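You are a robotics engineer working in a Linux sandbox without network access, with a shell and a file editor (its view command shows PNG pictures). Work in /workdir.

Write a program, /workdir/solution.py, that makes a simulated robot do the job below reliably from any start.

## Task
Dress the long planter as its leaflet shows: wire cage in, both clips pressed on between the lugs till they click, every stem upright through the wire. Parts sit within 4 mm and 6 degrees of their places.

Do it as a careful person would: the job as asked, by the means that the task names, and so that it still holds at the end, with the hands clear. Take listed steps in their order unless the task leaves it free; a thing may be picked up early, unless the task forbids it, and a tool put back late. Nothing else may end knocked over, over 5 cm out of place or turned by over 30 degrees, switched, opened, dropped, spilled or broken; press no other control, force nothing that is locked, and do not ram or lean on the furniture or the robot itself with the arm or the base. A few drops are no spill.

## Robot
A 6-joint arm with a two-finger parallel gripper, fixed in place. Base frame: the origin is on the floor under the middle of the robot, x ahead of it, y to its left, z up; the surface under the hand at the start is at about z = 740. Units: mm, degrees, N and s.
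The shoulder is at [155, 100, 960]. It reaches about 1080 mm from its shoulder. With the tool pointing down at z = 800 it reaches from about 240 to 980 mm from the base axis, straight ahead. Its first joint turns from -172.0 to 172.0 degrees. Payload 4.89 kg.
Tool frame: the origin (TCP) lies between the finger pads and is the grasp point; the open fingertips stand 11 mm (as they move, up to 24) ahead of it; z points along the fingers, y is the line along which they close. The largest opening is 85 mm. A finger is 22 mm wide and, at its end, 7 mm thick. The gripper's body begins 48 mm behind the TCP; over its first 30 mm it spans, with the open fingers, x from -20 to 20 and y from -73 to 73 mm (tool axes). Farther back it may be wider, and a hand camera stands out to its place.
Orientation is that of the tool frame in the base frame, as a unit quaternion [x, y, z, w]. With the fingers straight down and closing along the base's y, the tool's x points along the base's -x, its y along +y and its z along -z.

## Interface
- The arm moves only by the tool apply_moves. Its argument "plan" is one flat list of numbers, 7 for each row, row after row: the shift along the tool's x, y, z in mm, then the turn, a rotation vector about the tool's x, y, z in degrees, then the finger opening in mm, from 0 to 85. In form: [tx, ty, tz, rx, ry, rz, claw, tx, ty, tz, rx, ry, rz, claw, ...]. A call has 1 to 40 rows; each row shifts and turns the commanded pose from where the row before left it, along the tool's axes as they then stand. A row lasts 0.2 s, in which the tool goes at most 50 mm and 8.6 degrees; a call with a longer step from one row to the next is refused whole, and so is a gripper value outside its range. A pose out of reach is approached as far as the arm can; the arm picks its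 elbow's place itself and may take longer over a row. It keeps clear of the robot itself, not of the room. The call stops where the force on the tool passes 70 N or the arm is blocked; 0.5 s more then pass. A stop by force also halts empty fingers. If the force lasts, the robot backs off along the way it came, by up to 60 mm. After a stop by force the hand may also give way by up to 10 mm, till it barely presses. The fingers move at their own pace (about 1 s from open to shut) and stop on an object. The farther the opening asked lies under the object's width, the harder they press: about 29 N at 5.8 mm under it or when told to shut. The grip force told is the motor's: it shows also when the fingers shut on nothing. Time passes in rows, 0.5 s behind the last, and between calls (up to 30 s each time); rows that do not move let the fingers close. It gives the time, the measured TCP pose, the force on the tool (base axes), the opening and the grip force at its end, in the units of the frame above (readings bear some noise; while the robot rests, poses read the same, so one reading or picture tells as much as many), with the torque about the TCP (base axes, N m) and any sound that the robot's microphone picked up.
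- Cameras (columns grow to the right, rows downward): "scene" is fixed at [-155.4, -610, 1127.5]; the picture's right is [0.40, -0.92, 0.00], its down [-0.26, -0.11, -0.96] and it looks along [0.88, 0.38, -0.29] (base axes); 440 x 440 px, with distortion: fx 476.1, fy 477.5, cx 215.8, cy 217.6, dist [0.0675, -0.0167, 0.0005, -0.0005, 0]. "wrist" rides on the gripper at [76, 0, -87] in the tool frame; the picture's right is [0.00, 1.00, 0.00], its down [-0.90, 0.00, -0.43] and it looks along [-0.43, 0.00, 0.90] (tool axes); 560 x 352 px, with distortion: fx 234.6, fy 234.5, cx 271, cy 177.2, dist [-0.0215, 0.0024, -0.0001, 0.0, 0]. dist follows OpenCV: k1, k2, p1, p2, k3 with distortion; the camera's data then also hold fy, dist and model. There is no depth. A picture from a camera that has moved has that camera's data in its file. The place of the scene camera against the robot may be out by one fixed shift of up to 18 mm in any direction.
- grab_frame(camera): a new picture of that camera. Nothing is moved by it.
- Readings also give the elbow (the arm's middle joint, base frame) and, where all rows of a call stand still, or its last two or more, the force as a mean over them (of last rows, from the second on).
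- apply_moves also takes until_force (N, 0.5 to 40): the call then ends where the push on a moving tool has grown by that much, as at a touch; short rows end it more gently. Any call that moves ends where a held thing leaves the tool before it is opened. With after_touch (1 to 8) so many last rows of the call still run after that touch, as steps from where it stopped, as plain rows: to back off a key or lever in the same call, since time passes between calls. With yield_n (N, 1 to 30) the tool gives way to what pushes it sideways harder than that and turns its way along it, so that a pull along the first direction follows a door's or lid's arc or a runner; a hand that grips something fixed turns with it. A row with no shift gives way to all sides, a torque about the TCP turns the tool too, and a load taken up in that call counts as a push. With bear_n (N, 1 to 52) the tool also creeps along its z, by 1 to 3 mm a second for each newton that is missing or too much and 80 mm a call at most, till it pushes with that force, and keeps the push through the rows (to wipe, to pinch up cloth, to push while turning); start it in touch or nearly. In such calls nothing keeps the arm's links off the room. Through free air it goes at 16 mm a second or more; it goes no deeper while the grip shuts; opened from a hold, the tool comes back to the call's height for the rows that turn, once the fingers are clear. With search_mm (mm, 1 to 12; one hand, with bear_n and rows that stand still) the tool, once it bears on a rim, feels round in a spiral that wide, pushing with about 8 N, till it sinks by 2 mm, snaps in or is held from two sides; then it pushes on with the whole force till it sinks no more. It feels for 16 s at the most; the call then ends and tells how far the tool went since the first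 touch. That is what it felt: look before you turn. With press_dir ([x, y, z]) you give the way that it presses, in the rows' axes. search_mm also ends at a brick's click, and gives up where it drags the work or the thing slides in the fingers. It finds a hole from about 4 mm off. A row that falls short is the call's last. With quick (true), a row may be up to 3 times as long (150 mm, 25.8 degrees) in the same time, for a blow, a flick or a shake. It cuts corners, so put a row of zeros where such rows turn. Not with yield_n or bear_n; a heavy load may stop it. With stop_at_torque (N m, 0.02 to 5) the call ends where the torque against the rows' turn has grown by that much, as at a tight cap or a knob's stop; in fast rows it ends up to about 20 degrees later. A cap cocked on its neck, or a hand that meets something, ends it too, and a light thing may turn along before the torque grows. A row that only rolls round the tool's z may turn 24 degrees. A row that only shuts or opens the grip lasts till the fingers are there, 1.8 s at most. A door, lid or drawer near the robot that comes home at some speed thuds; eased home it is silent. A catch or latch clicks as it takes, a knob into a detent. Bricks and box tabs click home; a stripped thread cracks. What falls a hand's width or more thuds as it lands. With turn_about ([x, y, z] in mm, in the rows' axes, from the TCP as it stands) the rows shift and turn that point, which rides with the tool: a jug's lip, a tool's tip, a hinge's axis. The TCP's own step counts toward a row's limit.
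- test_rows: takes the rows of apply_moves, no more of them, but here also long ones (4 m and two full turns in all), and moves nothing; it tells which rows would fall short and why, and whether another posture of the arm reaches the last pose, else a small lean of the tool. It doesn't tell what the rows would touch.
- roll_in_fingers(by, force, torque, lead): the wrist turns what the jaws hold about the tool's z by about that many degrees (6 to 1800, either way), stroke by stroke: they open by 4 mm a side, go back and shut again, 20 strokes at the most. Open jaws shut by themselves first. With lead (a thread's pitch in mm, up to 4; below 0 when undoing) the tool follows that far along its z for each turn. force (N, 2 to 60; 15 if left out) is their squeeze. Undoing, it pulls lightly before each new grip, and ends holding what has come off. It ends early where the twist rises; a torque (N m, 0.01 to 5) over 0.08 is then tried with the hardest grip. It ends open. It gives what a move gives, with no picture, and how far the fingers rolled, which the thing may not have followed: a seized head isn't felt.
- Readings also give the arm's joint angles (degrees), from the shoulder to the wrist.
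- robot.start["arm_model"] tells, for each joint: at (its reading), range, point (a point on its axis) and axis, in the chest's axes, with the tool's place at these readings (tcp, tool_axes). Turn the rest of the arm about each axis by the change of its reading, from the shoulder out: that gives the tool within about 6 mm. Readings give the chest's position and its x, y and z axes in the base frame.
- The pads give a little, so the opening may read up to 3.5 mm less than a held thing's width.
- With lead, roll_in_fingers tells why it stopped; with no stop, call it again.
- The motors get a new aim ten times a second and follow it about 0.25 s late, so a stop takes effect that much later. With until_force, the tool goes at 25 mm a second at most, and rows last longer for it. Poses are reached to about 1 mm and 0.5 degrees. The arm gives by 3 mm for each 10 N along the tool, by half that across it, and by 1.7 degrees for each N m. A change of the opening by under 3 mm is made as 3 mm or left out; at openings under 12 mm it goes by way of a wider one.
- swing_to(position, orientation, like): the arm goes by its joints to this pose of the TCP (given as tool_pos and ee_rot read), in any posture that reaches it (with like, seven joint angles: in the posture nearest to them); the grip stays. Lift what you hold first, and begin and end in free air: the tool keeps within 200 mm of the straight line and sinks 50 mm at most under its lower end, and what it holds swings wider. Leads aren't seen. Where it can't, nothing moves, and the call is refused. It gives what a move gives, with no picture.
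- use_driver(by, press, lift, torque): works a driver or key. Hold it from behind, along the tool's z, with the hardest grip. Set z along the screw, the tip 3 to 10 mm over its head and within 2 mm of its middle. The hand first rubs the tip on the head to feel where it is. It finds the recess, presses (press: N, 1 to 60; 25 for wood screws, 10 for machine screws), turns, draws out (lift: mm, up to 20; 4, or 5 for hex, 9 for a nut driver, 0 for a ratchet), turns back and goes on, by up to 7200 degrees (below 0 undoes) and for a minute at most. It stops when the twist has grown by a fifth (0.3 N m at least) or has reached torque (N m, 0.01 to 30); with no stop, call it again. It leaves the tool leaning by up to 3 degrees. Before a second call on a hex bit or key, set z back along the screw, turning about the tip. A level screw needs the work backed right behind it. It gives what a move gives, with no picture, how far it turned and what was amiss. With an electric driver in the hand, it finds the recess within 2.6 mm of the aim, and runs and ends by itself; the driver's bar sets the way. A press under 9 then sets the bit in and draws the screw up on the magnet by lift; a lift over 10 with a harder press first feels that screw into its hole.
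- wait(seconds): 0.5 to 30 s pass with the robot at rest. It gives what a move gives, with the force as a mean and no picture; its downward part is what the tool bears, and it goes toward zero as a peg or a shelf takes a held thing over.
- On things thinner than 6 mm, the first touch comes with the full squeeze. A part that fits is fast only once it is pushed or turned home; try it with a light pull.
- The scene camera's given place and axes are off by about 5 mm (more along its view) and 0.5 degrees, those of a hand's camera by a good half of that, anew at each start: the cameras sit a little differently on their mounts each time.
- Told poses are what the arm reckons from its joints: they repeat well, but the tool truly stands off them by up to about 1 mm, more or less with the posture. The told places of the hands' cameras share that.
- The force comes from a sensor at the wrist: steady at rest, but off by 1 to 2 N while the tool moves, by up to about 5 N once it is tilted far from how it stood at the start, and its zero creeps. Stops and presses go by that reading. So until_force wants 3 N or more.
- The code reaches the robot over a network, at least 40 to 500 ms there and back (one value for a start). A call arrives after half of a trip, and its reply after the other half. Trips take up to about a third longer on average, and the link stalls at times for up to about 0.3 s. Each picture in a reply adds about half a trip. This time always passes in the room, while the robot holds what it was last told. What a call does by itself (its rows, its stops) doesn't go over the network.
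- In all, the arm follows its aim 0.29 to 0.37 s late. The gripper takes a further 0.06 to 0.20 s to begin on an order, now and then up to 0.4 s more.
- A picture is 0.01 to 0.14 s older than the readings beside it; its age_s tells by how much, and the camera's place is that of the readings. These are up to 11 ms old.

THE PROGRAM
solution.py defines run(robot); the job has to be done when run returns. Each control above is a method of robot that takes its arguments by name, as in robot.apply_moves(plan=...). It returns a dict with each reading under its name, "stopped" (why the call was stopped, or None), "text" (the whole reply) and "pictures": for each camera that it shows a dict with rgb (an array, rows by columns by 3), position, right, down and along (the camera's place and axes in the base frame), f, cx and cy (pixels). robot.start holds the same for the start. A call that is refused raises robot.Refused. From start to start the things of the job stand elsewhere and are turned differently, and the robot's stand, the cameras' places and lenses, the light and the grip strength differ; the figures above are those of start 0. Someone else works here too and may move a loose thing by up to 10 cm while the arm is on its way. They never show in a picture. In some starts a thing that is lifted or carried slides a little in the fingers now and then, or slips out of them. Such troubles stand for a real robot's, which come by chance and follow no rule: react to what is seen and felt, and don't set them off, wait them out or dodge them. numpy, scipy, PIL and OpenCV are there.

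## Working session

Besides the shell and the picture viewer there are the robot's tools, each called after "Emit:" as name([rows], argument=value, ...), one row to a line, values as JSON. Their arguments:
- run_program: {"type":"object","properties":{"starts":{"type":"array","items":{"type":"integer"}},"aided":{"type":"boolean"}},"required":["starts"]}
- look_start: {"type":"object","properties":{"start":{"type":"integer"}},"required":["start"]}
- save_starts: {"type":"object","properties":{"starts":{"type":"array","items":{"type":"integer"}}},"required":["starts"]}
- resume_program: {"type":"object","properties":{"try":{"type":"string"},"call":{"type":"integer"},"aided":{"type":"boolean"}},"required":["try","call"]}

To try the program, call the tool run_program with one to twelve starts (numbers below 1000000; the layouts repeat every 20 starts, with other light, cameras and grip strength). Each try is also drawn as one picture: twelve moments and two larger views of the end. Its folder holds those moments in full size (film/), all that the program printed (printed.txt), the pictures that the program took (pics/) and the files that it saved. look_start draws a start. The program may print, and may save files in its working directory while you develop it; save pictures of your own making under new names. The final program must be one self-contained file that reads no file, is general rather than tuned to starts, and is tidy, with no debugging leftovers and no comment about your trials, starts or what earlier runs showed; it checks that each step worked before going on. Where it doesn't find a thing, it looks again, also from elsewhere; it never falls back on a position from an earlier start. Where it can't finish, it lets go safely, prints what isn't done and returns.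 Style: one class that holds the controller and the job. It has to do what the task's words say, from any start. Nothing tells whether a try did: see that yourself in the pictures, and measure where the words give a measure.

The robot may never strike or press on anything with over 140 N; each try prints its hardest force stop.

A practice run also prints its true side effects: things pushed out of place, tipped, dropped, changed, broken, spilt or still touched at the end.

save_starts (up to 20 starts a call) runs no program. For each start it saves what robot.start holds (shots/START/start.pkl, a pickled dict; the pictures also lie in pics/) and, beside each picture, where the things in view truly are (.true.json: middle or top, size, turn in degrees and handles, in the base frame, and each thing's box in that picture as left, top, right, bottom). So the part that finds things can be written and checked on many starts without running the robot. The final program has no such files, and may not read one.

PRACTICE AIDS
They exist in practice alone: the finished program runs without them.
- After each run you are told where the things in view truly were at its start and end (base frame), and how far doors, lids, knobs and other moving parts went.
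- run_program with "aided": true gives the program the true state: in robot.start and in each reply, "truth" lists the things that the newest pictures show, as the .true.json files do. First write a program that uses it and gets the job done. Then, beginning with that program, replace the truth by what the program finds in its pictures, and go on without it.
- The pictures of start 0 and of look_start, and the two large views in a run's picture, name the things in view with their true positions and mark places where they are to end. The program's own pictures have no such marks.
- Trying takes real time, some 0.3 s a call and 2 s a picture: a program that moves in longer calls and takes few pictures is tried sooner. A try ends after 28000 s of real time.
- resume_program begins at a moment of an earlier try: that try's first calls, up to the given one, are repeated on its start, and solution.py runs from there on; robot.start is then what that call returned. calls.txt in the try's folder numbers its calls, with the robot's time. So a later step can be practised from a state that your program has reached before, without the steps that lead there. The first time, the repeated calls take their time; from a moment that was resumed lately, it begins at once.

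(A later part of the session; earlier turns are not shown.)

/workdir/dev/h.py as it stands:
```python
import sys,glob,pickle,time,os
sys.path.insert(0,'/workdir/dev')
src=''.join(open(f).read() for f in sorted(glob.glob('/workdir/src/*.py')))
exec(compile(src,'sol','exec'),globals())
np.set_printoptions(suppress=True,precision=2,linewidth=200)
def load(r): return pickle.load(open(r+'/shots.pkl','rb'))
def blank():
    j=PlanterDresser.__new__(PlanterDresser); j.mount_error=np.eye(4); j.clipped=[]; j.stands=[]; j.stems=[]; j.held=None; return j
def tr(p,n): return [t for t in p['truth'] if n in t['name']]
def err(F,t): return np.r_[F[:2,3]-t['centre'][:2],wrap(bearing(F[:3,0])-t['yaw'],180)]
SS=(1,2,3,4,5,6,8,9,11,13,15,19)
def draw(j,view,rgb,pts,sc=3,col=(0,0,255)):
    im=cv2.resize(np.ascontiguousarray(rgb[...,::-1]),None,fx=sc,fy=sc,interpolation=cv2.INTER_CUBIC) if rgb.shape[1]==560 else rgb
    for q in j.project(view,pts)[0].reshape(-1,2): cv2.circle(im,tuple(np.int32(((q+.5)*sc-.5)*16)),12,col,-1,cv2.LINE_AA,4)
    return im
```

```bash
cd /workdir; cat src/60_plan.py src/80_plant.py
```

```text
    # ------------------------------------------------------------------ choosing grasps

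    def grip_point(self):
        """Where a shaft is held, in the tool frame: near the corner of the pads, so that the fingers stay short of the mesh."""
        return np.array([GRIP_ACROSS, 0, self.fingertip(STEM_WIDTH) - GRIP_DEPTH])

    def hold_for(self, slant, height):
        """A held stem's pose in the tool frame. Its x points to the side on which the hand is."""
        return pose(self.grip_point(), turn((0, slant, 0)) @ turn((180, 0, 0))) @ pose(-UP * height)

    def ways(self, stages, hold, side):
        """Tool poses from a grip out into the open: with the stem passing through its stages, and without it."""
        carrying = [standing(stage[:3, 3], stage[:3, 2], side) @ inv(hold) for stage in stages]
        back = BACK_OFF / np.hypot(*hold[:2, 2])
        leaving = [shifted(carrying[0] @ pose(-UP * back * part), UP * rise) for part, rise in RETREAT]
        return ([self.pulled_in(tool, stage[:3, 3], stage[:3, 2]) for tool, stage in zip(carrying, stages)],
                [self.pulled_in(tool, stages[0][:3, 3], stages[0][:3, 2]) for tool in leaving])

    def approach(self, stages, hold, blocks):
        """The ways to and from a stem that leave the hand most room."""
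        shut, parted = self.hand_points(STEM_WIDTH), self.hand_points(PARTED)

        def worth(room, tool):
            return min(room, 10) + 0.1 * min(room, 20) - abs(self.roll_of(tool)) / 150

        def roughly(side):
            tool = standing(stages[0][:3, 3], stages[0][:3, 2], side) @ inv(hold)
            swept = np.vstack([parted, parted - UP * BACK_OFF])
            return worth(self.clearance(tool, swept, blocks), tool) if self.in_reach(tool) else -99.0

        def fully(side):
            carrying, leaving = self.ways(stages, hold, side)
            if any(tool is None for tool in carrying + leaving):
                return SimpleNamespace(worth=-99.0, room=-99.0)
            room = min([self.clearance(tool, shut, blocks) for tool in carrying]
                       + [self.clearance(tool, parted, blocks) for tool in leaving])
            return SimpleNamespace(worth=worth(room, carrying[0]), room=room, side=side, carrying=carrying, leaving=leaving)

        sides = sorted(range(0, 360, 10), key=roughly)[-3:]
        sides = [max(range(side - 6, side + 7, 2), key=roughly) for side in sides]
        return max(map(fully, set(sides)), key=lambda way: way.worth)

    def way_for(self, stages, hold, without=None):
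        way = self.approach(stages, hold, self.obstacles(without))
        if way.room < -12:
            raise RuntimeError("there is no room for the hand")
        return way

    def in_cell(self, cell, towards, foot, lean, rise=0.0):
        """A stem's pose in a cell, `rise` over the floor, its foot shifted and its shaft leaning one way."""
        axis = UP * np.cos(np.radians(lean)) + heading(towards) * np.sin(np.radians(lean))
        return self.cage @ standing(np.array([*cell, rise]) + heading(towards) * foot, axis, towards)

    def at_rest(self, cell, lean=REST_LEAN):
        """The far row rests away from the robot and the others towards it, which leaves most room between them."""
        return self.in_cell(cell, 90 if cell[1] > 0 else -90, REST_FOOT, lean)

    def passing_lean(self, kind, cell):
        """The bearing and the lean that keep a stem's head clearest of the planted heads as it goes through its cell."""
        height, radius = widest(kind)
        heads = [(carry(inv(self.cage) @ stem.pose, UP * widest(stem.kind)[0]), widest(stem.kind)[1])
                 for stem in self.stems if stem.cell not in (None, cell) and widest(stem.kind)[0] >= height]

        def cost(option):
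            slope = heading(option[0])[:2] * np.tan(np.radians(option[1]))
            gaps = [np.linalg.norm(cell + slope * (at[2] - CAGE_DECKS[1]) - at[:2]) - radius - other for at, other in heads]
            return sum(max(6 - gap, 0) ** 2 for gap in gaps) + 0.5 * option[1]

        return min(itertools.product(range(0, 360, 30), (0, 4, 8)), key=cost)

    def settling(self, cell):
        """A stem's stages from its rest up to where its foot is over the lower deck."""
        return [self.at_rest(cell), self.in_cell(cell, 0, 0, 0, 15)]

    def let_in(self, kind, cell):
        """A stem's stages from its rest up: upright till its foot is over the lower deck, then leaning in the upper one."""
        towards, lean = self.passing_lean(kind, cell)
        stages = self.settling(cell)
        for rise in (17, 45, 73, 90):
            foot = -max(CAGE_DECKS[1] - rise, 0) * np.tan(np.radians(lean))
            stages.append(self.in_cell(cell, towards, foot, lean, rise))
        return stages

    def threaded(self, stem):
        """Whether a stem's foot is under the upper deck."""
        return self.over_planter(stem.pose[:3, 3]) and (inv(self.cage) @ stem.pose)[2, 3] < CAGE_DECKS[1] - 5

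    def cell_of(self, stem):
        """The cell of the upper deck through which a planted stem goes."""
        return nearest_cell(carry(inv(self.cage) @ stem.pose, UP * CAGE_DECKS[1]))

    def eased(self, stem):
        """A planted stem's stages from where it stands till it hangs upright, its foot over the lower deck."""
        cell = self.cell_of(stem)
        astray = np.linalg.norm((inv(self.cage) @ stem.pose)[:2, 3] - cell) > 8
        return [stem.pose, *([stem.pose @ pose(UP * 14)] if astray else []), self.settling(cell)[1]]

    def drawn_out(self, stem):
        """A stem's stages from where it stands up into the open."""
        if stem.cell:
            return self.eased(stem) + self.let_in(stem.kind, self.cell_of(stem))[2:]
        way = stem.pose[:3, 2] if self.threaded(stem) or tilt(stem.pose) < 9 else UP
        return [shifted(stem.pose, way * rise) for rise in (0, 45, 90)]

    def choose(self, stems, grasps, *routes):
        """The stem and the grasp that leave most room on these routes, each of which gives a stem's stages, and those rooms."""
        options = []
        for rank, grasp in enumerate(grasps):
            hold = self.hold_for(*grasp)
            for stem in stems:
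                rooms = [self.approach(route(stem), hold, self.obstacles(stem)).room for route in routes]
                worth = min(*rooms, 7) + 0.02 * np.minimum(rooms, 20).sum() - 0.3 * rank - 5 * stem.missed.count(grasp)
                options.append((worth, stem, grasp, rooms))
        return max(options, key=lambda option: option[0])[1:]

    # ------------------------------------------------------------------ planting

    def survey_stems(self):
        """Finds the stems that wait at either end of the planter. While some are lacking, it looks again from elsewhere."""
        self.stems = [stem for stem in self.stems if stem.cell]
        for swing, end in itertools.product((0, 20, -20), (1, -1)):
            middle = carry(BENCH, (np.mean(BENCH_X) + 15, np.mean(BENCH_Y) + 220 * end, 860))
            views = [self.look(middle, BENCH_HEADING + end * (roll + swing), slant, 290)
                     for roll, slant in ((10, 40), (50, 45), (90, 50))]
            for stem in sorted(self.stems_in(views, middle), key=lambda stem: -stem.score):
                apart = all(distance(stem.pose @ pose(UP * 80), other.pose @ pose(UP * 80)) > 25 for other in self.stems)
                # A faint stem may be made up of the shafts of others, so it has to show without those.
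                if apart and (stem.score > 0.3 or self.fit_standing(stem, views, 2).doubt < 4):
                    self.stems.append(stem)
            if all(sum(stem.kind == kind for stem in self.stems) >= len(cells) for kind, cells in LEAFLET):
                break
        print("stems", "".join(stem.kind[0] for stem in self.stems))  # debug

    def note_stands(self):
        """Takes the stands to lie round the feet of the stems at either end."""
        for end in (1, -1):
            feet = [stem.pose[:2, 3] for stem in self.stems if end * (inv(self.planter) @ stem.pose)[0, 3] > 0]
            if feet:
                centre, size, yaw = cv2.minAreaRect(np.float32(feet))
                self.stands.append((*centre, BENCH_Z + STAND_TOP, np.radians(yaw), *(np.array(size) / 2 + STAND_MARGIN), 0))

    def waiting(self, kind):
        return [stem for stem in self.stems if stem.kind == kind and not stem.cell]

    def withdraw(self, stem):
        """Counts a stem as lost till it stands in a cell."""
        self.stems = [other for other in self.stems if other is not stem]
        self.astray = stem

    def recover(self, stem):
        """Looks for a lost stem where it was last known to be, then all over the bench. Tells whether it is found."""
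        near, stem.cell = self.tool[:3, 3], None
        if stem.pose is None or tilt(stem.pose) > 9 or self.over_planter(stem.pose[:3, 3]) or not self.measure_stem(stem):
            lying = stem.pose is not None and tilt(stem.pose) > 9
            stem.pose = self.find_stray(stem.kind, near, [stem.pose @ pose(UP * 60)] if lying else [])
        self.astray = None if stem.pose is None else stem
        return stem.pose is not None

    def choose_for(self, stems, cell):
        return self.choose(stems, GRASPS[stems[0].kind], self.drawn_out, lambda stem: self.let_in(stem.kind, cell))

    def next_stem(self, kind, cell):
        """A stem of this kind, freshly measured, or None. One that has just got lost comes first."""
        lost, self.astray = self.astray, None
        if lost and lost.kind == kind and len(lost.missed) < 4 and self.recover(lost):
            return lost
        for surveyed in (False, True):
            if surveyed:
                self.survey_stems()
            if self.waiting(kind):
                stem = self.choose_for(self.waiting(kind), cell)[0]
                if self.measure_stem(stem):
                    return stem
        lost = SimpleNamespace(kind=kind, pose=None, cell=None, missed=[])
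        return lost if self.recover(lost) else None

    def fetch(self, stem, cell):
        """Takes a stem for a cell. A fallen one that cannot be held that way is only taken to be laid down in the open."""
        _, grasp, rooms = self.choose_for([stem], cell)
        cramped = rooms[0] < 1 and tilt(stem.pose) > 9
        if cramped:
            _, grasp, _ = self.choose([stem], RESCUE_GRASPS + GRASPS[stem.kind], self.drawn_out)
        self.take_stem(stem, grasp, self.drawn_out(stem))
        if cramped:
            raise RuntimeError("the fallen stem has to be laid down first")

    def take_stem(self, stem, grasp, stages):
        """Takes a stem by its shaft and leads it through the stages. Gives the side from which the hand holds it."""
        stem.missed.append(grasp)
        way = self.way_for(stages, self.hold_for(*grasp), stem)
        print(stem.kind[0], grasp, "room %.0f" % way.room, end=" ")  # debug
        self.reaches += 1
        self.opening = PARTED
        self.travel(way.leaving[-1])
        if self.feel(way.leaving[-2:1:-1], 20, 6):
            raise RuntimeError("something is in the way of the stem")
        if not self.feel(way.leaving[1::-1], 4, 6):
            hold = inv(self.tool) @ standing(stem.pose[:3, 3], stem.pose[:3, 2], way.side)
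            self.grip(0)
            if abs(self.gap - STEM_WIDTH) < 2:
                stem.missed.pop()
                self.withdraw(stem)
                self.held = SimpleNamespace(hold=hold, points=stem_points(stem.kind), home=self.spare @ LAID_DOWN,
                                            planned=self.hold_for(*grasp), grip=carry(hold, UP * grasp[1]) * (1, 0, 1))
                self.move(*way.carrying[1:], pace=8 if stem.cell else 15)
                return way.side
        print("gap", self.gap)  # debug
        self.grip(PARTED)
        self.move(*way.leaving[1:], pace=15)
        raise RuntimeError("the fingers missed the stem")

    def foot_rating(self, view, feet, grip):
        """How much the picture looks like the dark end of a shaft that runs from the grip to each of these feet."""
        axes = unit(grip - feet)
        points = feet[..., None, :] + axes[..., None, :] * np.arange(4, 30, 3)[:, None]
        reach = self.project(view, points)[1] * (STEM_RADIUS + 1) + 1
        left, on, right = self.across(view, "red", 1.5, points, axes[..., None, :], reach)
        pixels = self.project(view, feet)[0]
        way = unit(self.project(view, feet + axes)[0] - pixels)
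        beyond, within = self.sample(view, "red", 1.0, np.stack([pixels - way, pixels + way]))
        return np.mean((left + right) / 2 - on, -1) + beyond - within

    def gauge_stem(self):
        """Finds the held stem's foot: how low it is by a touch on the free spot, and where from a picture."""
        spot = self.spare @ pose((0, -25, 0))
        down = self.way_for([spot], self.held.hold).carrying[0]
        self.ferry(shifted(down, UP * (MOST_SLIDE + 8)))
        if not self.feel([shifted(down, UP * 4)], 1.2, 3) and not self.feel([shifted(down, -UP * 20)], 0.6, 3):
            raise RuntimeError("the stem is not in the fingers")
        before = self.held.hold
        touched = self.tool @ before
        touched[2, 3] = BENCH_Z - 0.4
        foot = carry(inv(self.tool), touched[:3, 3])
        self.move(shifted(self.tool, UP * 10), pace=5)
        view, grip = self.snap(), carry(self.tool, self.held.grip)
        level = flat(*carry(self.tool, foot), bearing((self.tool @ before)[:3, 0]))
        offsets = np.dstack([*np.mgrid[-40:40.1:0.25, -6:6.1:0.25], np.zeros((321, 49))])
        ratings = self.foot_rating(view, carry(level, offsets), grip)
        if ratings.max() < 0.3:
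            raise RuntimeError("the stem's foot is not to be seen")
        offset = offsets[np.unravel_index(ratings.argmax(), ratings.shape)] + (FOOT_BLUR, 0, 0)
        print("gauge %.1f" % ratings.max(), offset[:2], "%.1f" % (foot - before[:3, 3])[2], end=" ")  # debug
        # Where the stem has not slid, the picture and the measure before the grasp are equally good.
        if abs(offset[0]) < 3:
            offset[0] /= 2
        foot = carry(level, offset)
        self.held.hold = inv(self.tool) @ standing(foot, grip - foot, bearing(level[:3, 0]))

    def lower_stem(self, stem, cell, stages, side):
        """Leads the held stem down its stages without touching the wire, and lets go just over the floor.

        If something is in the way, it goes back up instead. Tells whether the stem is in.
        """
        carrying, leaving = self.ways(stages, self.held.hold, side)[0], self.ways(stages, self.held.planned, side)[1]
        if any(tool is None for tool in carrying + leaving):
            raise RuntimeError("the cell is out of reach")
        if not self.feel(carrying[:0:-1] + [shifted(carrying[0], UP * 4)], 3, 4):
            self.feel([shifted(carrying[0], UP * 0.3)], 0.6, 3)
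        print((inv(self.cage) @ self.tool @ self.held.hold)[:3, 3] - (inv(self.cage) @ self.at_rest(cell))[:3, 3], end=" ")  # debug
        if self.height_over(self.cage) > 6:
            way_up = self.ways(self.let_in(stem.kind, cell), self.held.hold, side)[0]
            self.move(*[tool for tool in way_up if tool is not None and tool[2, 3] > self.tool[2, 3] + 3], pace=8)
            return False
        self.grip(PARTED)
        stem.pose, stem.cell, self.astray = self.at_rest(cell, 3.5), cell, None
        self.stems.append(stem)
        # If the stem has slid, the fingers first go down its shaft, so as not to drag its head along.
        self.move(*leaving[int(self.tool[2, 3] < leaving[0][2, 3] + 2):], pace=15)
        return True

    def set_stem(self, stem, cell):
        """Brings the held stem into its cell."""
        for tries in range(3):
            self.gauge_stem()
            way = self.way_for(self.let_in(stem.kind, cell), self.held.planned)
            self.ferry(self.lifted(self.bring(way.carrying[-1] @ self.held.planned), 15))
            there = self.cage_in_place([self.snap()])
            print("room %.0f" % way.room, "%d/%d" % self.passing_lean(stem.kind, cell), end=" ")  # debug
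            if not there and not tries:
                self.locate_planter()
            elif self.lower_stem(stem, cell, self.let_in(stem.kind, cell), way.side):
                return
        raise RuntimeError("the stem does not go through the wire")

    def reset_stem(self, stem):
        """Sets a planted stem anew, if the hand has room: within its cell, or by way of the open if it is in another."""
        cell = stem.cell
        in_cell = np.allclose(self.cell_of(stem), cell)
        up, down = (self.eased(stem), self.settling(cell)) if in_cell else (self.drawn_out(stem), self.let_in(stem.kind, cell))
        _, grasp, rooms = self.choose([stem], GRASPS[stem.kind], lambda _: up, lambda _: down)
        print("reset", in_cell, "%.0f" % min(rooms), end=" ")  # debug
        if min(rooms) < -2:
            return False
        side = self.take_stem(stem, grasp, up)
        if not (in_cell and self.lower_stem(stem, cell, down, side)):
            self.set_stem(stem, cell)
        return True

    def stands_well(self, stem, share):
        """Whether a planted stem is seen upright in its cell, within this share of what is allowed."""
        def well():
            foot = (inv(self.cage) @ stem.pose)[:2, 3]
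            return np.linalg.norm(foot - stem.cell) < share * MOST_OFF and tilt(stem.pose) < share * MOST_TILT

        views = self.measure_stem(stem, well)
        if not views:
            self.withdraw(stem)
            raise RuntimeError("the stem is not in its cell")
        self.cage_in_place(views)
        print("=>", stem.kind[0], len(views), (inv(self.cage) @ stem.pose)[:2, 3] - stem.cell, "%.1f" % tilt(stem.pose), "%d" % bearing((inv(self.cage) @ stem.pose)[:3, 2]), well())  # debug
        return well()

    def plant(self, kind, cell, share):
        """Sees to it that a stem stands in the cell, and sets it anew till it stands well. Tells whether it does."""
        stem = next((stem for stem in self.stems if stem.cell == cell), None)
        if stem is None:
            stem = self.next_stem(kind, cell)
            if stem is None:
                return False
            if self.threaded(stem) and tilt(stem.pose) < 15 and np.allclose(self.cell_of(stem), cell):
                stem.cell, self.astray = cell, None
                self.stems.append(stem)
            else:
                self.fetch(stem, cell)
                self.set_stem(stem, cell)
        for resets in range(3):
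            if self.stands_well(stem, share):
                return True
            if resets == 2 or not self.reset_stem(stem):
                return False
```

```bash
cd /workdir; cat src/30_camera.py src/40_parts.py src/70_fit.py
```

```text
    # ------------------------------------------------------------------ pictures

    def make_view(self, picture):
        """A wrist picture with its camera's told pose; rows that the fingers may hide are left out."""
        left, _, right = np.linalg.svd(np.array([picture["right"], picture["down"], picture["along"]]).T)
        return SimpleNamespace(
            log=np.log(picture["rgb"].astype(np.float32) + 12), told=pose(picture["position"], left @ right),
            focal=np.array([picture["f"], picture["fy"]]), centre=np.array([picture["cx"], picture["cy"]]),
            dist=picture["dist"], last_row=picture["cy"] + 0.13 * picture["fy"], layers={})

    def camera(self, view):
        return view.told @ self.mount_error

    def project(self, view, points):
        """Pixels of points in the base frame, and the pixels per mm at each of them."""
        local = carry(inv(self.camera(view)), points)
        depth = np.maximum(local[..., 2:], 1.0)
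        xy = np.clip(local[..., :2] / depth, -2, 2)
        r2 = (xy ** 2).sum(-1, keepdims=True)
        pixels = xy * (1 + view.dist[0] * r2 + view.dist[1] * r2 ** 2) * view.focal + view.centre
        return pixels, view.focal[0] / depth

    @staticmethod
    def in_sight(view, pixels):
        """From 0 outside the picture or behind the fingers to 1 well within it."""
        x, y = pixels[..., 0], pixels[..., 1]
        return np.clip(np.min([x, y, view.log.shape[1] - 1 - x, view.last_row - y], 0) / 6, 0, 1)

    def seen_mean(self, view, points, values, weights=1.0):
        """The mean of the values at those points that are in sight. It shrinks if they are few."""
        weights = weights * self.in_sight(view, self.project(view, points)[0])
        return (values * weights).sum(-1) / np.maximum(weights.sum(-1), 0.3 * weights.shape[-1])

    @staticmethod
    def sample(view, layer, blur, pixels):
        if (layer, blur) not in view.layers:
            smooth = cv2.GaussianBlur(LAYERS[layer](*np.moveaxis(view.log, 2, 0)), (0, 0), blur)
            view.layers[layer, blur] = cv2.resize(smooth, None, fx=3, fy=3, interpolation=cv2.INTER_CUBIC)
        index = np.moveaxis(pixels[..., ::-1], -1, 0) * 3 + 1
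        return ndimage.map_coordinates(view.layers[layer, blur], index, order=1, mode="nearest")

    def across(self, view, layer, blur, points, tangents, reach):
        """A layer's values on lines and `reach` pixels to their left and right, as seen from above."""
        pixels = self.project(view, points)[0]
        way = self.project(view, points + tangents)[0] - pixels
        side = way[..., ::-1] * (1, -1) / (np.linalg.norm(way, axis=-1, keepdims=True) + 1e-9) * reach
        return self.sample(view, layer, blur, np.stack([pixels + side, pixels, pixels - side]))

    @staticmethod
    def climb(score, steps, rounds=30):
        """The numbers near zero at which the score is highest; `steps` gives their sizes."""
        axes = np.diag(np.asarray(steps, float))

        def slope(x):
            return np.array([score(x @ axes - 0.2 * axis) - score(x @ axes + 0.2 * axis) for axis in axes]) / 0.4

        best = optimize.minimize(lambda x: -score(x @ axes), np.zeros(len(axes)), jac=slope, method="SLSQP",
                                 bounds=[(-15, 15)] * len(axes), options={"maxiter": rounds, "ftol": 1e-3})
        return best.x @ axes

    def search_outline(self, view, layer, half, z, contrast, count=1):
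        """The best places for a level rectangle at height z, as (score, pose) pairs.

        `contrast` rates the values inside, on and outside one of its sides.
        """
        cell, reach, size = 2.0, 3, 200
        grid = np.dstack([*np.mgrid[-size:size + 1, -size:size + 1] * cell, np.zeros((2 * size + 1,) * 2)])
        middle = BENCH @ flat(np.mean(BENCH_X), np.mean(BENCH_Y), z)
        pixels = self.project(view, carry(middle, grid))[0]
        plan = np.float32([self.sample(view, layer, 0.8, pixels), self.in_sight(view, pixels),
                           self.on_bench(carry(middle, grid))]).transpose(1, 2, 0)
        found = []
        for yaw in range(0, 180, 3):
            turned = cv2.warpAffine(plan, cv2.getRotationMatrix2D((size, size), -yaw, 1), plan.shape[:2])
            top, seen, allowed = turned.transpose(2, 0, 1)
            sides = []
            for axis in (0, 1):
                for sign in (1, -1):
                    rating = contrast(np.roll(top, sign * reach, axis), top, np.roll(top, -sign * reach, axis)) * seen
                    rating = ndimage.uniform_filter1d(rating, round(1.8 * half[1 - axis] / cell), 1 - axis)
                    sides.append(np.roll(rating, -sign * round(half[axis] / cell), axis))
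            ends, flanks = sides[0] + sides[1], sides[2] + sides[3] + 2 * np.minimum(sides[2], sides[3])
            score = (ends + flanks) / 6 * allowed
            for _ in range(count):
                row, column = np.unravel_index(score.argmax(), score.shape)
                found.append((score[row, column],
                              middle @ flat(0, 0, BENCH_Z - z, yaw) @ pose(grid[row, column])))
                cv2.circle(score, (int(column), int(row)), round(half[0] / cell), 0, -1)
        best = []
        for score, frame in sorted(found, key=lambda item: -item[0]):
            if all(np.linalg.norm((frame - other)[:3, 3]) > half[0] for _, other in best):
                best.append((score, frame))
        return best[:count]

    @staticmethod
    def on_bench(points):
        x, y, _ = np.moveaxis(carry(inv(BENCH), points), -1, 0)
        return (x > BENCH_X[0]) & (x < BENCH_X[1]) & (y > BENCH_Y[0]) & (y < BENCH_Y[1])

    def snap(self):
        return self.make_view(self.robot.grab_frame(camera="wrist")["pictures"]["wrist"])

    def viewpoint(self, target, yaw, slant, distance=200.0):
        """A tool pose from which the camera, facing `yaw`, sees the target `slant` off the vertical."""
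        ray = heading(yaw) * np.sin(np.radians(slant)) - UP * np.cos(np.radians(slant))
        tool = pointing_down((0, 0, 0), yaw, slant - 14)
        tool = shifted(tool, target - ray * distance - carry(tool, CAMERA_AT))
        return shifted(tool, ray / ray[2] * (self.raised(tool) - tool)[2, 3])

    def look(self, target, yaw, slant, distance=200.0):
        self.travel(self.viewpoint(target, yaw, slant, distance))
        return self.snap()

    def overviews(self):
        """Pictures of the whole bench, each from elsewhere."""
        middle = carry(BENCH, (np.mean(BENCH_X) - 20, np.mean(BENCH_Y), BENCH_Z))
        for yaw, slant in ((0, 12), (0, 25), (35, 12), (-35, 12)):
            yield self.look(middle, BENCH_HEADING + yaw, slant, 560)

    # ------------------------------------------------------------------ cage, planter and clips

    @staticmethod
    def cage_wires():
        """The cage's stout frame and the mesh of its top deck, as points and tangents."""
        low, top = CAGE_DECKS
        frame = rectangle(CAGE_HALF, low) + rectangle(CAGE_HALF, top)
        for side in (-1, 1):
            frame += [((side * x, y, low), (side * x, y, top)) for x in CAGE_POSTS for y in (-CAGE_HALF[1], CAGE_HALF[1])]
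            frame += [((side * HANDLE_X, -11, HANDLE_TOP), (side * HANDLE_X, 11, HANDLE_TOP))]
        radius = CAGE_PITCH / 3 ** 0.5
        mesh = []
        for row in range(-4, 5):
            for column in range(-9, 9):
                cell = np.array([(column + row % 2 / 2) * CAGE_PITCH, row * 1.5 * radius, top])
                mesh += [(cell + radius * heading(a), cell + radius * heading(a + 60)) for a in (-30, 30, 90)]
        points, tangents = along_lines(mesh, 4.0)
        inside = (np.abs(points[:, :2]) < np.array(CAGE_HALF) - 4).all(1)
        return [np.vstack([stout, fine[inside]]) for stout, fine in zip(along_lines(frame, 4.0), (points, tangents))]

    def cage_match(self, views, frame, blur):
        """How well the pictures show the cage's wires, green or glinting, at this pose, from 0 to 1."""
        points, tangents = carry(frame, self.wires[0]), self.wires[1] @ frame[:3, :3].T
        total = 0.0
        for view in views:
            left, on, right = self.across(view, "wire", blur, points, tangents, 1.5 + 1.5 * blur)
            green = on - (left + right) / 2
            left, on, right = self.across(view, "grey", blur, points, tangents, 1.5 + 1.5 * blur)
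            glint = np.maximum(on - np.maximum(left, right), 0)
            total += self.seen_mean(view, points, np.tanh(6 * green + 2 * glint))
        return total / len(views)

    def fit_flat(self, match, views, frame, reach=0, swing=0):
        """Slides and turns a part about the vertical till it matches the pictures best.

        With `reach` and `swing`, all places that many mm and degrees round the given one are tried first.
        """
        shifts = np.arange(-reach, reach + 1, 2)
        trials = [frame @ flat(x, y, 0, yaw) for x in shifts for y in shifts for yaw in np.arange(-swing, swing + 1, 1.5)]
        frame = max(trials, key=lambda trial: match(views, trial, 1.2))
        for blur in (1.2, 0.7):
            step = self.climb(lambda s: 100 * match(views, frame @ flat(s[0], s[1], 0, s[2]), blur), (1, 1, 0.5))
            frame = frame @ flat(step[0], step[1], 0, step[2])
        return frame, match(views, frame, 0.7)

    def calibrate(self, views, frame):
        """Finds how the camera truly sits on the hand, from views of the cage from several sides."""
        self.mount_error = np.eye(4)
        frame = self.fit_flat(self.cage_match, views[:1], frame, 10, 3)[0]
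        rows, places = [], []
        for view in views:
            place = self.fit_flat(self.cage_match, [view], frame, 16)[0][:3, 3]
            ray = place + UP * CAGE_DECKS[1] - view.told[:3, 3]
            shift = view.told[:3, :3] - np.outer(ray / ray[2], view.told[2, :3])
            rows.append(np.c_[-shift[:2], np.eye(2)])
            places.append(place[:2])
        guess = np.linalg.lstsq(np.vstack(rows + [0.2 * np.eye(3, 5)]), np.r_[np.ravel(places), 0, 0, 0], rcond=None)[0]
        frame = pose((*guess[3:], BENCH_Z), frame[:3, :3])
        state = np.r_[guess[:3], np.zeros(7)]
        spread = np.array([3, 3, 4, 0.5, 0.5, 0.5, 99, 99, 0.5, 99])

        def score(values, blur):
            self.mount_error = nudge(values[:6])
            return 100 * self.cage_match(views, frame @ flat(*values[6:]), blur) - 0.05 * np.sum((values / spread) ** 2)

        for blur in (1.2, 0.7):
            state = state + self.climb(lambda s: score(state + s, blur), (1, 1, 1, 0.25, 0.25, 0.25, 1, 1, 1, 0.5), 60)
        self.mount_error = nudge(state[:6])
        return frame @ flat(*state[6:])

    def planter_match(self, views, frame, blur):
        """How well the pictures show the planter's bright rim and dark lugs at this pose, but for those under a clip."""
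        def bare(points):
            return np.all([np.abs(points[:, 0] - side * CLIP_X) > 16 for side in self.clipped] + [points[:, 2] > 0], 0)

        rim, rim_way = along_lines(rectangle(PLANTER_HALF, PLANTER_RIM, PLANTER_CORNER), 4.0)
        lugs, lug_way = along_lines([((sx * x, sy * (LUGS_Y - 1.5), PLANTER_RIM - 1), (sx * x, sy * (LUGS_Y + 1.5), PLANTER_RIM - 1))
                                     for x in LUGS_X for sx in (-1, 1) for sy in (-1, 1)], 1.5)
        inward = np.cross(UP, rim_way) * PLANTER_WALL / 2
        total = 0.0
        for view in views:
            for edge, sign in ((carry(frame, rim + inward), -1), (carry(frame, rim - inward), 1)):
                left, _, right = self.across(view, "grey", blur, edge, rim_way @ frame[:3, :3].T, blur)
                rise = np.tanh(sign * (left - right) * 5)
                total += self.seen_mean(view, edge, np.maximum(rise, -0.3 * rise), bare(rim) * (1 + np.abs(rim_way[:, 1])))
            left, on, right = self.across(view, "grey", blur, carry(frame, lugs), lug_way @ frame[:3, :3].T, 2.5 + blur)
            total += self.seen_mean(view, carry(frame, lugs), np.tanh((left + right) / 2 - on), bare(lugs))
        return total / len(views) / (3 if len(self.clipped) < 2 else 2)

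    def dark_within(self, views, points, tangents, weights, blur):
        """How well the pictures show a dark thing to the left of an outline."""
        total = 0.0
        for view in views:
            inside, _, outside = self.across(view, "red", blur, points, tangents, blur)
            contrast = (np.exp(outside) - np.exp(inside)) / np.median(np.exp(outside))
            total += np.average(np.tanh(contrast * 2), weights=weights)
        return total / len(views)

    def clip_match(self, views, frame, blur):
        """How well pictures from above show a clip that stands at this pose."""
        points, tangents = along_lines(rectangle(CLIP_HALF, CLIP_BAR - 1, 1.0), 2.0)
        weights = np.where(np.abs(tangents[:, 1]) > 0.5, 3.0, np.abs(points[:, 0]) > 20)
        return self.dark_within(views, carry(frame, points), tangents @ frame[:3, :3].T, weights, blur)

    def fallen_clip_match(self, views, frame, blur):
        """How well pictures from above show a clip that lies on its side at this place."""
        points, tangents = along_lines([[(x, -CLIP_HALF[1], z) for x, z in line] for line in CLIP_PROFILE], 2.0)
        clip = frame @ ON_ITS_SIDE
        return self.dark_within(views, carry(clip, points), tangents @ clip[:3, :3].T, 1 + np.abs(tangents[:, 2]), blur)

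    # ------------------------------------------------------------------ the cage and the clips

    def sightings(self, name):
        """Likely places of a part on the bench, from one overview after another."""
        part = OUTLINES[name]
        for overview in self.overviews():
            for score, frame in self.search_outline(overview, part.layer, part.half, BENCH_Z + part.top, part.contrast, 4):
                if score > part.rough and (name != "clip" or not self.over_planter(frame[:3, 3])):
                    yield facing_away(frame)

    def find(self, name, match, expected=None):
        """Looks for a part where it is expected, then all over the bench. Gives its pose and a view from close by."""
        for frame in itertools.chain([] if expected is None else [expected], self.sightings(name)):
            view = self.look(carry(frame, UP * OUTLINES[name].top), BENCH_HEADING, 0)
            fitted, score = self.fit_flat(match, [view], frame, 8, 3)
            print("find", name, "%.2f %.1f" % (score, distance(fitted, frame)))  # debug
            if score > OUTLINES[name].sure:
                return fitted, view
        raise RuntimeError(f"the {name} is not to be found")

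    def learn_camera(self):
        """Calibrates the camera on the cage."""
        for cage in self.sightings("cage"):
            views = [self.look(carry(cage, UP * CAGE_DECKS[1]), BENCH_HEADING + roll, slant, 250)
                     for roll, slant in ((0, 0), (0, -20), (-90, 10), (0, 40), (90, 10))]
            cage = self.calibrate(views, cage)
            if min(self.cage_match([view], cage, 0.7) for view in views) > OUTLINES["cage"].sure:
                self.spare = cage
                return
            self.mount_error = np.eye(4)
        raise RuntimeError("the cage is not to be found")

    def locate_planter(self):
        """Finds the planter anew, and with it all that is in it."""
        before = self.planter
        self.planter, view = self.find("planter", self.planter_match, before)
        if self.cage is not None:
            moved = self.planter @ inv(before)
            self.cage = self.fit_flat(self.cage_match, [view], moved @ self.cage, 4, 1.5)[0]
            for stem in self.stems:
                stem.pose = moved @ stem.pose if stem.cell else stem.pose

    def cage_in_place(self, views):
        """Whether the pictures show the cage where it was in the planter. Refines its pose."""
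        cage, score = self.fit_flat(self.cage_match, views, self.cage)
        there = score > 0.12 and distance(cage, self.cage) < 3 and self.planter_match(views, self.planter, 1.2) > 0.25
        print("[%.2f %.1f %.2f]" % (score, distance(cage, self.cage), self.planter_match(views, self.planter, 1.2)), end=" ")  # debug
        if there:
            shift = inv(self.cage) @ cage
            self.cage = self.cage @ flat(*shift[:3, 3] * 0.6, bearing(shift[:3, 0]) * 0.6)
        return there

    def pick_up(self, name, frame, tool, width, match=None):
        """Takes a part with the tool at this pose. With `match`, a last look has to show it still there."""
        self.opening = width + 18
        self.travel(shifted(tool, UP * 80))
        if match and match([self.snap()], frame, 1.2) < OUTLINES[name].sure:
            raise RuntimeError(f"the {name} has moved")
        if self.feel([tool], 20, 6):
            raise RuntimeError(f"something is in the way of the {name}")
        hold = inv(self.tool) @ frame
        hold[1, 3] = 0.0
        self.grip(0)
        if abs(self.gap - width) > 4:
            raise RuntimeError(f"the fingers missed the {name}")
        edges = [line for z in (0, OUTLINES[name].top) for line in rectangle(OUTLINES[name].half, z)]
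        self.held = SimpleNamespace(hold=hold, points=along_lines(edges, 7)[0], home=frame)

    def bring(self, frame):
        """The tool's pose that brings the held thing to this one."""
        return frame @ inv(self.held.hold)

    def height_over(self, frame):
        return (inv(frame) @ self.tool @ self.held.hold)[2, 3]

    def let_go(self):
        self.grip(min(self.gap + 15, 85))
        self.move(self.tool @ pose(-UP * 25), pace=15)
        self.move(shifted(self.tool, UP * 55))

    def gauge_cage(self, view):
        """Finds how the cage hangs in the fingers."""
        grip = pose(UP * HANDLE_TOP)
        start = self.tool @ self.held.hold @ grip

        def match(step, blur):
            return self.cage_match([view], start @ nudge(step) @ inv(grip), blur)

        def refined(step):
            for blur in (1.5, 0.7):
                step = step + self.climb(lambda s: 100 * match(step + s, blur), (1, 1, 1, 0.5, 0.5, 0.5))
            return step

        trials = itertools.product([0], (-4, 0, 4), range(0, -10, -2), range(-10, 11, 2), (-4, 0, 4), [0])
        starts = np.array([np.zeros(6), *sorted(trials, key=lambda trial: match(trial, 1.5))[-6:]])
        step = max(map(refined, starts), key=lambda step: match(step, 0.7))
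        print("cage hold", step, "%.2f" % match(step, 0.7))  # debug
        if match(step, 0.7) < 0.35 or np.abs(step[3:]).max() > 10:
            raise RuntimeError("the cage hangs askew")
        self.held.hold = inv(self.tool) @ start @ nudge(step) @ inv(grip)

    def set_cage(self):
        """Sets the cage in the middle of the planter. Its place on the bench serves as a free spot from then on."""
        self.locate_planter()
        self.spare = self.find("cage", self.cage_match)[0]
        self.pick_up("cage", self.spare, self.spare @ pointing_down(UP * CAGE_GRIP, 90), CAGE_WIDTH, self.cage_match)
        seat = self.planter @ pose(UP * PLANTER_FLOOR)
        self.ferry(shifted(self.tool, UP * CARRY_LIFT), self.bring(shifted(seat, UP * (PLANTER_RIM + 22))))
        for _ in range(2):
            view = self.snap()
            planter, score = self.fit_flat(self.planter_match, [view], self.planter)
            print("planter %.2f %.1f" % (score, distance(planter, self.planter)))  # debug
            if score < 0.35 or distance(planter, self.planter) > 2.5:
                raise RuntimeError("the planter has moved")
            self.gauge_cage(view)
            self.move(self.bring(shifted(seat, UP * (PLANTER_RIM + 4))), pace=15)
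            if not self.feel([self.bring(shifted(seat, UP * 5))], 4, 4):
                self.feel([self.bring(shifted(seat, -UP * 3))], 1, 4)
            print("cage z %.1f" % self.height_over(seat))  # debug
            if self.height_over(seat) < 3.5:
                break
            self.move(self.bring(shifted(seat, UP * (PLANTER_RIM + 22))), pace=15)
        else:
            raise RuntimeError("the cage does not go in")
        self.let_go()
        self.cage = seat
        self.locate_planter()
        if self.cage_match([self.snap()], self.cage, 0.7) < 0.12:
            raise RuntimeError("the cage does not sit in the planter")
        print("cage", (inv(self.planter) @ self.cage)[:3, 3])  # debug

    def clip_tool(self, clip, grasp):
        """The tool's pose for holding a clip by its block, lengthwise."""
        pitch, depth = grasp
        return clip @ pointing_down(UP * CLIP_GRIP, 90, pitch) @ pose(-UP * (self.fingertip(CLIP_WIDTH) - depth))

    def clip_worth(self, clip, grasp):
        """How well the hand can get at a clip this way: by its room, and by how little the wrist has to turn."""
        tool = shifted(self.clip_tool(clip, grasp), UP * 7)
        room = self.clearance(tool, self.hand_points(round(CLIP_WIDTH) + 18), self.obstacles())
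        return min(room, 10) - abs(self.roll_of(tool)) / 100 - 99 * (not self.in_reach(tool))

    def right_clip(self, fallen):
        """Stands a fallen clip up on the free spot. If the hand has no room for that, it only lays it there."""
        options = []
        for grasp, flip, yaw in itertools.product(FALLEN_CLIP_GRASPS, (0, 180), range(0, 360, 90)):
            clip, spot = fallen @ flat(0, 0, 0, flip), self.spare @ flat(0, -15, 0, yaw)
            home = spot @ ON_ITS_SIDE @ flat(0, 0, 0, flip) if grasp[0] == 90 else spot
            worths = self.clip_worth(clip, grasp), self.clip_worth(home, grasp)
            options.append((min(*worths, 6) + 0.1 * sum(worths) - 3 * (grasp[0] == 90), clip, grasp, home))
        worth, clip, grasp, home = max(options, key=lambda option: option[0])
        print("right clip", grasp, "%.1f" % worth, [int(self.roll_of(self.clip_tool(c, grasp))) for c in (clip, home)])  # debug
        if worth < -3:
            raise RuntimeError("there is no room for the hand at the fallen clip")
        self.pick_up("clip", clip, self.clip_tool(clip, grasp), CLIP_WIDTH)
        self.held.home = home
        self.put_down()

    def take_clip(self):
        """Takes a clip from the side that leaves the hand more room. One that has fallen over is stood up first."""
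        def scores(views, frame, blur):
            return [self.clip_match(views, frame, blur), self.fallen_clip_match(views, frame, blur),
                    self.fallen_clip_match(views, frame @ flat(0, 0, 0, 180), blur)]

        for _ in range(3):
            frame, view = self.find("clip", lambda *arguments: max(scores(*arguments)))
            ends, state = (frame, frame @ flat(0, 0, 0, 180)), np.argmax(scores([view], frame, 0.7))
            if state == 0:
                clip = max(ends, key=lambda end: self.clip_worth(end, CLIP_GRASP))
                return self.pick_up("clip", clip, self.clip_tool(clip, CLIP_GRASP), CLIP_WIDTH, self.clip_match)
            self.right_clip(ends[state - 1] @ ON_ITS_SIDE)
        raise RuntimeError("the clip does not stay upright")

    def set_clip(self, side):
        """Feels a clip in between its lugs and presses it home."""
        self.locate_planter()
        self.take_clip()
        seat = self.planter @ flat(side * CLIP_X, 0, CLIP_SEAT, -90 * side)
        to_free_spot = BENCH[:3, 1] * (BENCH[:3, 1] @ (self.spare - self.tool)[:3, 3])
        lifted = shifted(self.tool, UP * CARRY_LIFT)
        self.ferry(lifted, shifted(lifted, to_free_spot), self.bring(shifted(seat, UP * 30)))
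        if not self.cage_in_place([self.snap()]):
            raise RuntimeError("the planter has moved")
        clicks = self.clicks
        for x, y in sorted(itertools.product((0, 1.2, -1.2, 2.4, -2.4), repeat=2), key=np.linalg.norm)[:21]:
            self.move(self.bring(seat @ pose((x, y, 16))), pace=10)
            self.feel([self.bring(seat @ pose((x, y, -3)))], 1, 4)
            print("(%g,%g) %.1f" % (x, y, self.height_over(seat)), end=" ")  # debug
            if self.height_over(seat) < 7.5:
                break
        else:
            raise RuntimeError("the clip does not go in between the lugs")
        for force in (28, 40):
            if self.clicks == clicks:
                self.feel([shifted(self.tool, -UP * 20)], 1, force)
                print("pressed", self.clicks - clicks, "%.1f" % self.height_over(seat), np.array(self.reply["force"]))  # debug
        # A clip that resists a light pull is home, though its click was not heard.
        pressed = self.tool
        if self.clicks == clicks:
            if not self.feel([shifted(pressed, UP * 20)], 1, 3):
                raise RuntimeError("the clip does not click")
            self.move(pressed, pace=2)
        self.let_go()
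        self.clipped.append(side)
```

```bash
cd /workdir; cat dev/lg.py; for s in 40 41 42; do echo "=== $s"; grep -v '^=>\|^find planter\|^cage\|^planter' runs/025_start$s/out.txt | sed 's/gauge [^]]*\] [-0-9.]* //g; s/\[0\.[0-9 .]*\] //g' | cut -c1-260 | grep -n 'DROP\|line\|stray\|clip\|stem at\|stems\|CAP' ; done
```

```text
exec(open('/workdir/dev/h.py').read())
import json
from PIL import Image
@functools.cache
def LOG(r): return pickle.load(open(f'/workdir/runs/{r}/log.pkl','rb'))
def toolof(e): return pose(e['tool_pos'],Rotation.from_quat(e['ee_rot']).as_matrix())
@functools.cache
def PICS(r):
    fs=sorted(glob.glob(f'/workdir/runs/{r}/pics/*_wrist.png'),key=lambda f:int(f.split('/')[-1].split('_')[0])); ns=[e['n'] for e in LOG(r) if e['call']=='grab_frame']
    return dict(zip(ns,fs[len(fs)-len(ns):]))
def pic(r,n):
    f=PICS(r)[n]
    d=json.load(open(f[:-3]+'json')); d['rgb']=np.array(Image.open(f).convert('RGB')); return d
def state(e):
    j=blank(); j.wires=j.cage_wires(); j.__dict__.update(pickle.loads(e['state'])); return j
def sheet(ims,cols,path='/workdir/v/a.png'):
    ims=list(ims); ims+= [np.zeros_like(ims[0])]*(-len(ims)%cols)
    cv2.imwrite(path,np.vstack([np.hstack(ims[i:i+cols]) for i in range(0,len(ims),cols)]))
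def label(im,t):
    im=np.ascontiguousarray(im); cv2.putText(im,t,(4,14),0,.5,(0,255,255),1,cv2.LINE_AA); return im
def show(items,sc=1,cols=3,crop=None):
    o=[]
    for r,n in items:
        im=pic(r,n)['rgb'][...,::-1]
        if crop: im=im[crop[1]:crop[3],crop[0]:crop[2]]
        o.append(label(cv2.resize(im,None,fx=sc,fy=sc,interpolation=cv2.INTER_CUBIC),f'{r} {n}'))
    sheet(o,cols)
def dump(r,a=0,b=9999,what=None):
    for e in LOG(r):
        if a<=e['n']<=b:
            o='%3d %-38s'%(e['n'],e['where'].replace('attempt<','').replace('move<','')[:38])
            if e['tool_pos']:
                T=toolof(e); o+=' uvz %6.1f %6.1f %6.1f r%4.0f s%3.0f F%s g%.1f %s %s'%(*carry(inv(BENCH),T[:3,3]),PlanterDresser.roll_of(T),180-tilt(T),np.round(e['force']).astype(int),e['finger_gap'],(e['stopped'] or '')[:60],''.join(e['heard']))
            if what and e['truth']:
                o+=' '+' '.join('%s y%d t%d'%(np.round(carry(inv(BENCH),t['centre'])).astype(int),t['yaw'],t['tilt']) for t in e['truth'] if what in t['name'])
            print(o)
if __name__=='__main__' and len(sys.argv)>1 and sys.argv[0].endswith('lg.py'):
    a=sys.argv
    if a[1]=='d': dump(a[2],int(a[3]),int(a[4]),a[5] if len(a)>5 else None)
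    if a[1]=='s': show([(x.split(':')[0],int(n)) for x in a[2].split() for n in x.split(':')[1].split(',')],float(a[3]),int(a[4]),eval(a[5]) if len(a)>5 else None)
=== 40
2:stems sdwrowrsorrww
3:find clip 0.69 1.7
5:DROP part at 33/575 [455. 431. 773.] the first clip: the arm was stopped: forced drop
6:find clip 0.68 2.1
8:find clip 0.67 4.6
14:DROP sprig at 280/529 [648. 284. 871.] the sprig stem at -90, 0: the arm was stopped: forced drop
15:line 0.16 [655. 111. 816.] t86 line 0.11 [642. 111. 846.] t74 line 0.11 [607. 194. 750.] t86 line 0.06 [588. 117. 778.] t33 stray 0.11 0.19 [719.  96. 810.] [-96.  23.  13.]
16:stray 0.09 0.32 [747.  93. 787.] [-88.  14.  45.]
17:stray 0.18 0.88 [625. 280. 742.] [-21. -97.  10.]
19:the sprig stem at -90, 0: the fingers missed the stem
20:stray 0.17 0.79 [625. 280. 743.] [-21. -97.   9.]
22:the sprig stem at -90, 0: the fingers missed the stem
23:stray 0.17 0.82 [626. 280. 742.] [-21. -97.   9.]
25:the sprig stem at -90, 0: the fingers missed the stem
26:stray 0.17 0.82 [625. 279. 742.] [-21. -97.   9.]
27:s (60, 70) room -2 the sprig stem at -90, 0: something is in the way of the stem
29:stems doosrwwrrrww
30:line 0.09 [605. 184. 751.] t86 line 0.08 [624. 163. 814.] t9 line 0.06 [596. 147. 864.] t5 line 0.05 [587. 102. 778.] t18 stray 0.17 0.87 [625. 280. 742.] [-21. -97.   9.]
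32:the sprig stem at 90, 0: the fingers missed the stem
33:stray 0.17 0.82 [625. 280. 742.] [-21. -97.   9.]
35:the sprig stem at 90, 0: the fingers missed the stem
36:stray 0.17 0.88 [626. 281. 742.] [-21. -97.   9.]
38:the sprig stem at 90, 0: the fingers missed the stem
39:stray 0.17 0.85 [626. 281. 741.] [-21. -97.   9.]
40:s (45, 124) room -2 the sprig stem at 90, 0: the fallen stem has to be laid down first
41:stray 0.19 0.72 [500. 283. 742.] [  -7. -100.    6.]
45:DROP white at 258/587 [646. 225. 971.] the white stem at -22.5, 39: the arm was stopped: forced drop
46:line 0.29 [615.  92. 828.] t90 line 0.12 [622. 116. 854.] t5 line 0.11 [624. 141. 873.] t18 line 0.11 [626.  86. 805.] t46 line 0.08 [736. 260. 779.] t37 line 0.08 [634. 160. 796.] t13 line 0.07 [655. 115. 783.] t33 line 0.07 [663. 117. 831.] t82 line 0.07 [70
47:w (60, 70) room 8 the white stem at -22.5, 39: the fallen stem has to be laid down first
48:stray 0.34 0.79 [494. 283. 743.] [   0. -100.   10.]
49:w (45, 103) room 6 the white stem at -22.5, 39: the arm was stopped: stopped in row 1: the held thing left the tool; the commanded pose is now the measured one
50:stray 0.00 0.80 [496. 211. 746.] [  4. -99.   9.]
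51:line 0.31 [428. 201. 746.] t81 line 0.13 [664. 109. 818.] t78 line 0.09 [617. 117. 860.] t9 line 0.08 [653. 109. 856.] t46 line 0.07 [685. 299. 885.] t21 line 0.05 [745. 253. 768.] t34 stray 0.41 0.80 [357. 201. 732.] [98.  1. 18.]
56:DROP white at 341/428 [535. 155. 793.] the white stem at 22.5, -39: the arm was stopped: forced drop
57:line 0.17 [516.  79. 750.] t82 line 0.16 [669. 107. 821.] t86 line 0.08 [637. 112. 852.] t62 line 0.06 [697. 148. 811.] t25 line 0.05 [720. 108. 743.] t90 stray 0.33 0.80 [463.  20. 743.] [66. 74. 11.]
61:r (65, 100) room 32 the red stem at -67.5, -39: the arm fell short of a pose
63:DROP red at 91/243 [533.  90. 815.] the red stem at -67.5, -39: the arm was stopped: forced drop
64:CAP
=== 41
2:stems sdwrworrsorww
3:find clip 0.74 2.1
5:DROP part at 339/599 [540. 189. 784.] the first clip: the arm was stopped: forced drop
6:find clip 0.71 0.5
8:find clip 0.72 4.0
10:DROP part at 238/588 [459. 176. 762.] the second clip: the arm was stopped: forced drop
11:find clip 0.77 1.8
15:DROP orange at 347/468 [542. 302. 799.] the orange stem at 45, 0: the arm was stopped: forced drop
16:line 0.40 [428. 178. 747.] t82 line 0.13 [643. 148. 821.] t82 line 0.08 [725. 304. 811.] t25 line 0.06 [726. 177. 790.] t25 line 0.06 [684. 149. 826.] t21 line 0.06 [714. 258. 786.] t41 line 0.05 [660. 187. 849.] t29 line 0.05 [725. 264. 807.] t25 stray 0.54 0
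22:DROP sprig at 81/515 [684. 441. 914.] the sprig stem at 90, 0: the arm was stopped: forced drop
23:line 0.07 [750. 473. 748.] t89 line 0.06 [659. 334. 821.] t81 line 0.06 [658. 330. 845.] t13 stray 0.09 1.00 [719. 503. 746.] [ 72. -69.   2.]
24:stray 0.07 0.28 [624. 328. 819.] [99. 16. -1.]
25:stray 0.06 0.25 [675. 336. 779.] [-18.  -5.  98.]
26:line 0.13 [651. 140. 823.] t78 line 0.11 [642. 150. 858.] t34 line 0.08 [732. 309. 803.] t25 line 0.06 [631. 257. 828.] t90 line 0.06 [679. 190. 824.] t9 line 0.06 [706. 297. 866.] t25 line 0.05 [672. 137. 788.] t29 stray 0.07 0.60 [661.  74. 764.] [-12.  70. 
27:stray 0.07 0.68 [635. 106. 944.] [  9.  53. -84.]
28:stray 0.08 0.16 [666. 309. 902.] [ 58.  -2. -81.]
29:line 0.10 [650. 157. 819.] t86 line 0.10 [646. 128. 855.] t25 line 0.09 [740. 136. 846.] t29 line 0.08 [644. 151. 850.] t18 line 0.08 [716.  92. 817.] t82 line 0.06 [663. 115. 895.] t25 stray 0.09 0.71 [655. 112. 822.] [-13.  99.  -2.]
30:stray 0.05 0.43 [660.  78. 774.] [-11.  49.  86.]
31:stray 0.06 0.12 [758. 127. 811.] [-25.  14.  96.]
33:stems dooswrwrrrww
34:line 0.09 [645. 147. 845.] t25 line 0.08 [704. 100. 822.] t86 line 0.07 [700.  85. 845.] t86 line 0.07 [764. 126. 805.] t29 line 0.06 [698. 101. 791.] t18 stray 0.05 0.69 [637.  95. 941.] [ 10.  49. -86.]
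35:stray 0.05 0.60 [604.  86. 852.] [ 97.  12. -22.]
36:stray 0.00 0.54 [554.  64. 837.] [99. 13.  5.]
37:line 0.17 [645. 148. 851.] t45 line 0.09 [719. 300. 836.] t25 line 0.09 [627. 257. 855.] t86 line 0.07 [632. 251. 833.] t50 line 0.07 [638.  89. 911.] t13 line 0.06 [668. 153. 863.] t41 line 0.06 [681. 239. 827.] t37 line 0.06 [716. 341. 808.] t25 line 0.06 [6
38:stray 0.08 0.33 [752. 290. 783.] [-57.  15.  81.]
39:stray 0.03 0.47 [621. 333. 839.] [ 13. -99.  10.]
40:line 0.09 [621. 299. 875.] t25 line 0.07 [750. 473. 748.] t89 line 0.06 [667. 333. 838.] t33 line 0.05 [735. 316. 795.] t45 stray 0.03 0.43 [613. 305. 902.] [ 20. -25. -95.]
41:stray 0.09 0.97 [720. 502. 746.] [ 72. -69.   3.]
42:stray 0.06 0.28 [632. 327. 886.] [ 58.  11. -81.]
44:DROP white at 212/526 [674.  65. 897.] the white stem at 22.5, 39: the arm was stopped: forced drop
45:line 0.43 [578. 109. 749.] t86 line 0.14 [644. 132. 858.] t21 line 0.12 [563. 101. 777.] t30 line 0.11 [648. 157. 823.] t82 line 0.10 [599. 124. 900.] t45 line 0.10 [700.  85. 848.] t90 line 0.09 [707.  99. 826.] t86 line 0.08 [707.  92. 804.] t74 line 0.07 [6
46:w (90, 70) room 4 the white stem at 22.5, 39: the fallen stem has to be laid down first
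47:stray 0.00 0.78 [527.  53. 772.] [-19.  97. -13.]
48:line 0.41 [502. 245. 747.] t82 line 0.13 [651. 131. 836.] t13 line 0.09 [735. 307. 799.] t25 line 0.08 [627. 275. 839.] t25 line 0.07 [685. 241. 825.] t37 line 0.07 [632. 249. 831.] t57 line 0.05 [692. 181. 775.] t29 line 0.05 [660. 333. 820.] t86 stray 0.48 0
52:DROP white at 312/372 [519. 238. 796.] the white stem at -22.5, 39: the arm was stopped: forced drop
53:line 0.44 [451. 281. 749.] t81 line 0.15 [468. 265. 772.] t45 line 0.15 [434. 276. 789.] t37 line 0.11 [650. 139. 830.] t21 line 0.10 [635. 214. 845.] t25 line 0.10 [731. 308. 806.] t25 line 0.07 [622. 288. 864.] t13 line 0.07 [681. 235. 803.] t33 line 0.07 [6
56:DROP white at 261/333 [533. 170. 790.] the white stem at -22.5, -39: the arm was stopped: forced drop
57:CAP
=== 42
2:stems dsrwwrorsroww
3:find clip 0.77 2.5
5:DROP part at 14/584 [464. 438. 754.] the first clip: the arm was stopped: forced drop
6:find clip 0.72 3.9
7:the first clip: the clip has moved
8:find clip 0.66 2.1
9:right clip (90, 5.0) 5.0 [-34, -10]
10:the first clip: something is in the way of the clip
11:find clip 0.66 2.6
13:the first clip: the arm fell short of a pose
14:find clip 0.70 1.8
15:right clip (90, 5.0) 5.0 [-34, -10]
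16:the first clip: something is in the way of the clip
17:find clip 0.70 1.8
18:right clip (90, 5.0) 5.0 [-34, -10]
19:the first clip: something is in the way of the clip
20:Not done: the first clip; the second clip; finding the planter; all stems.
```

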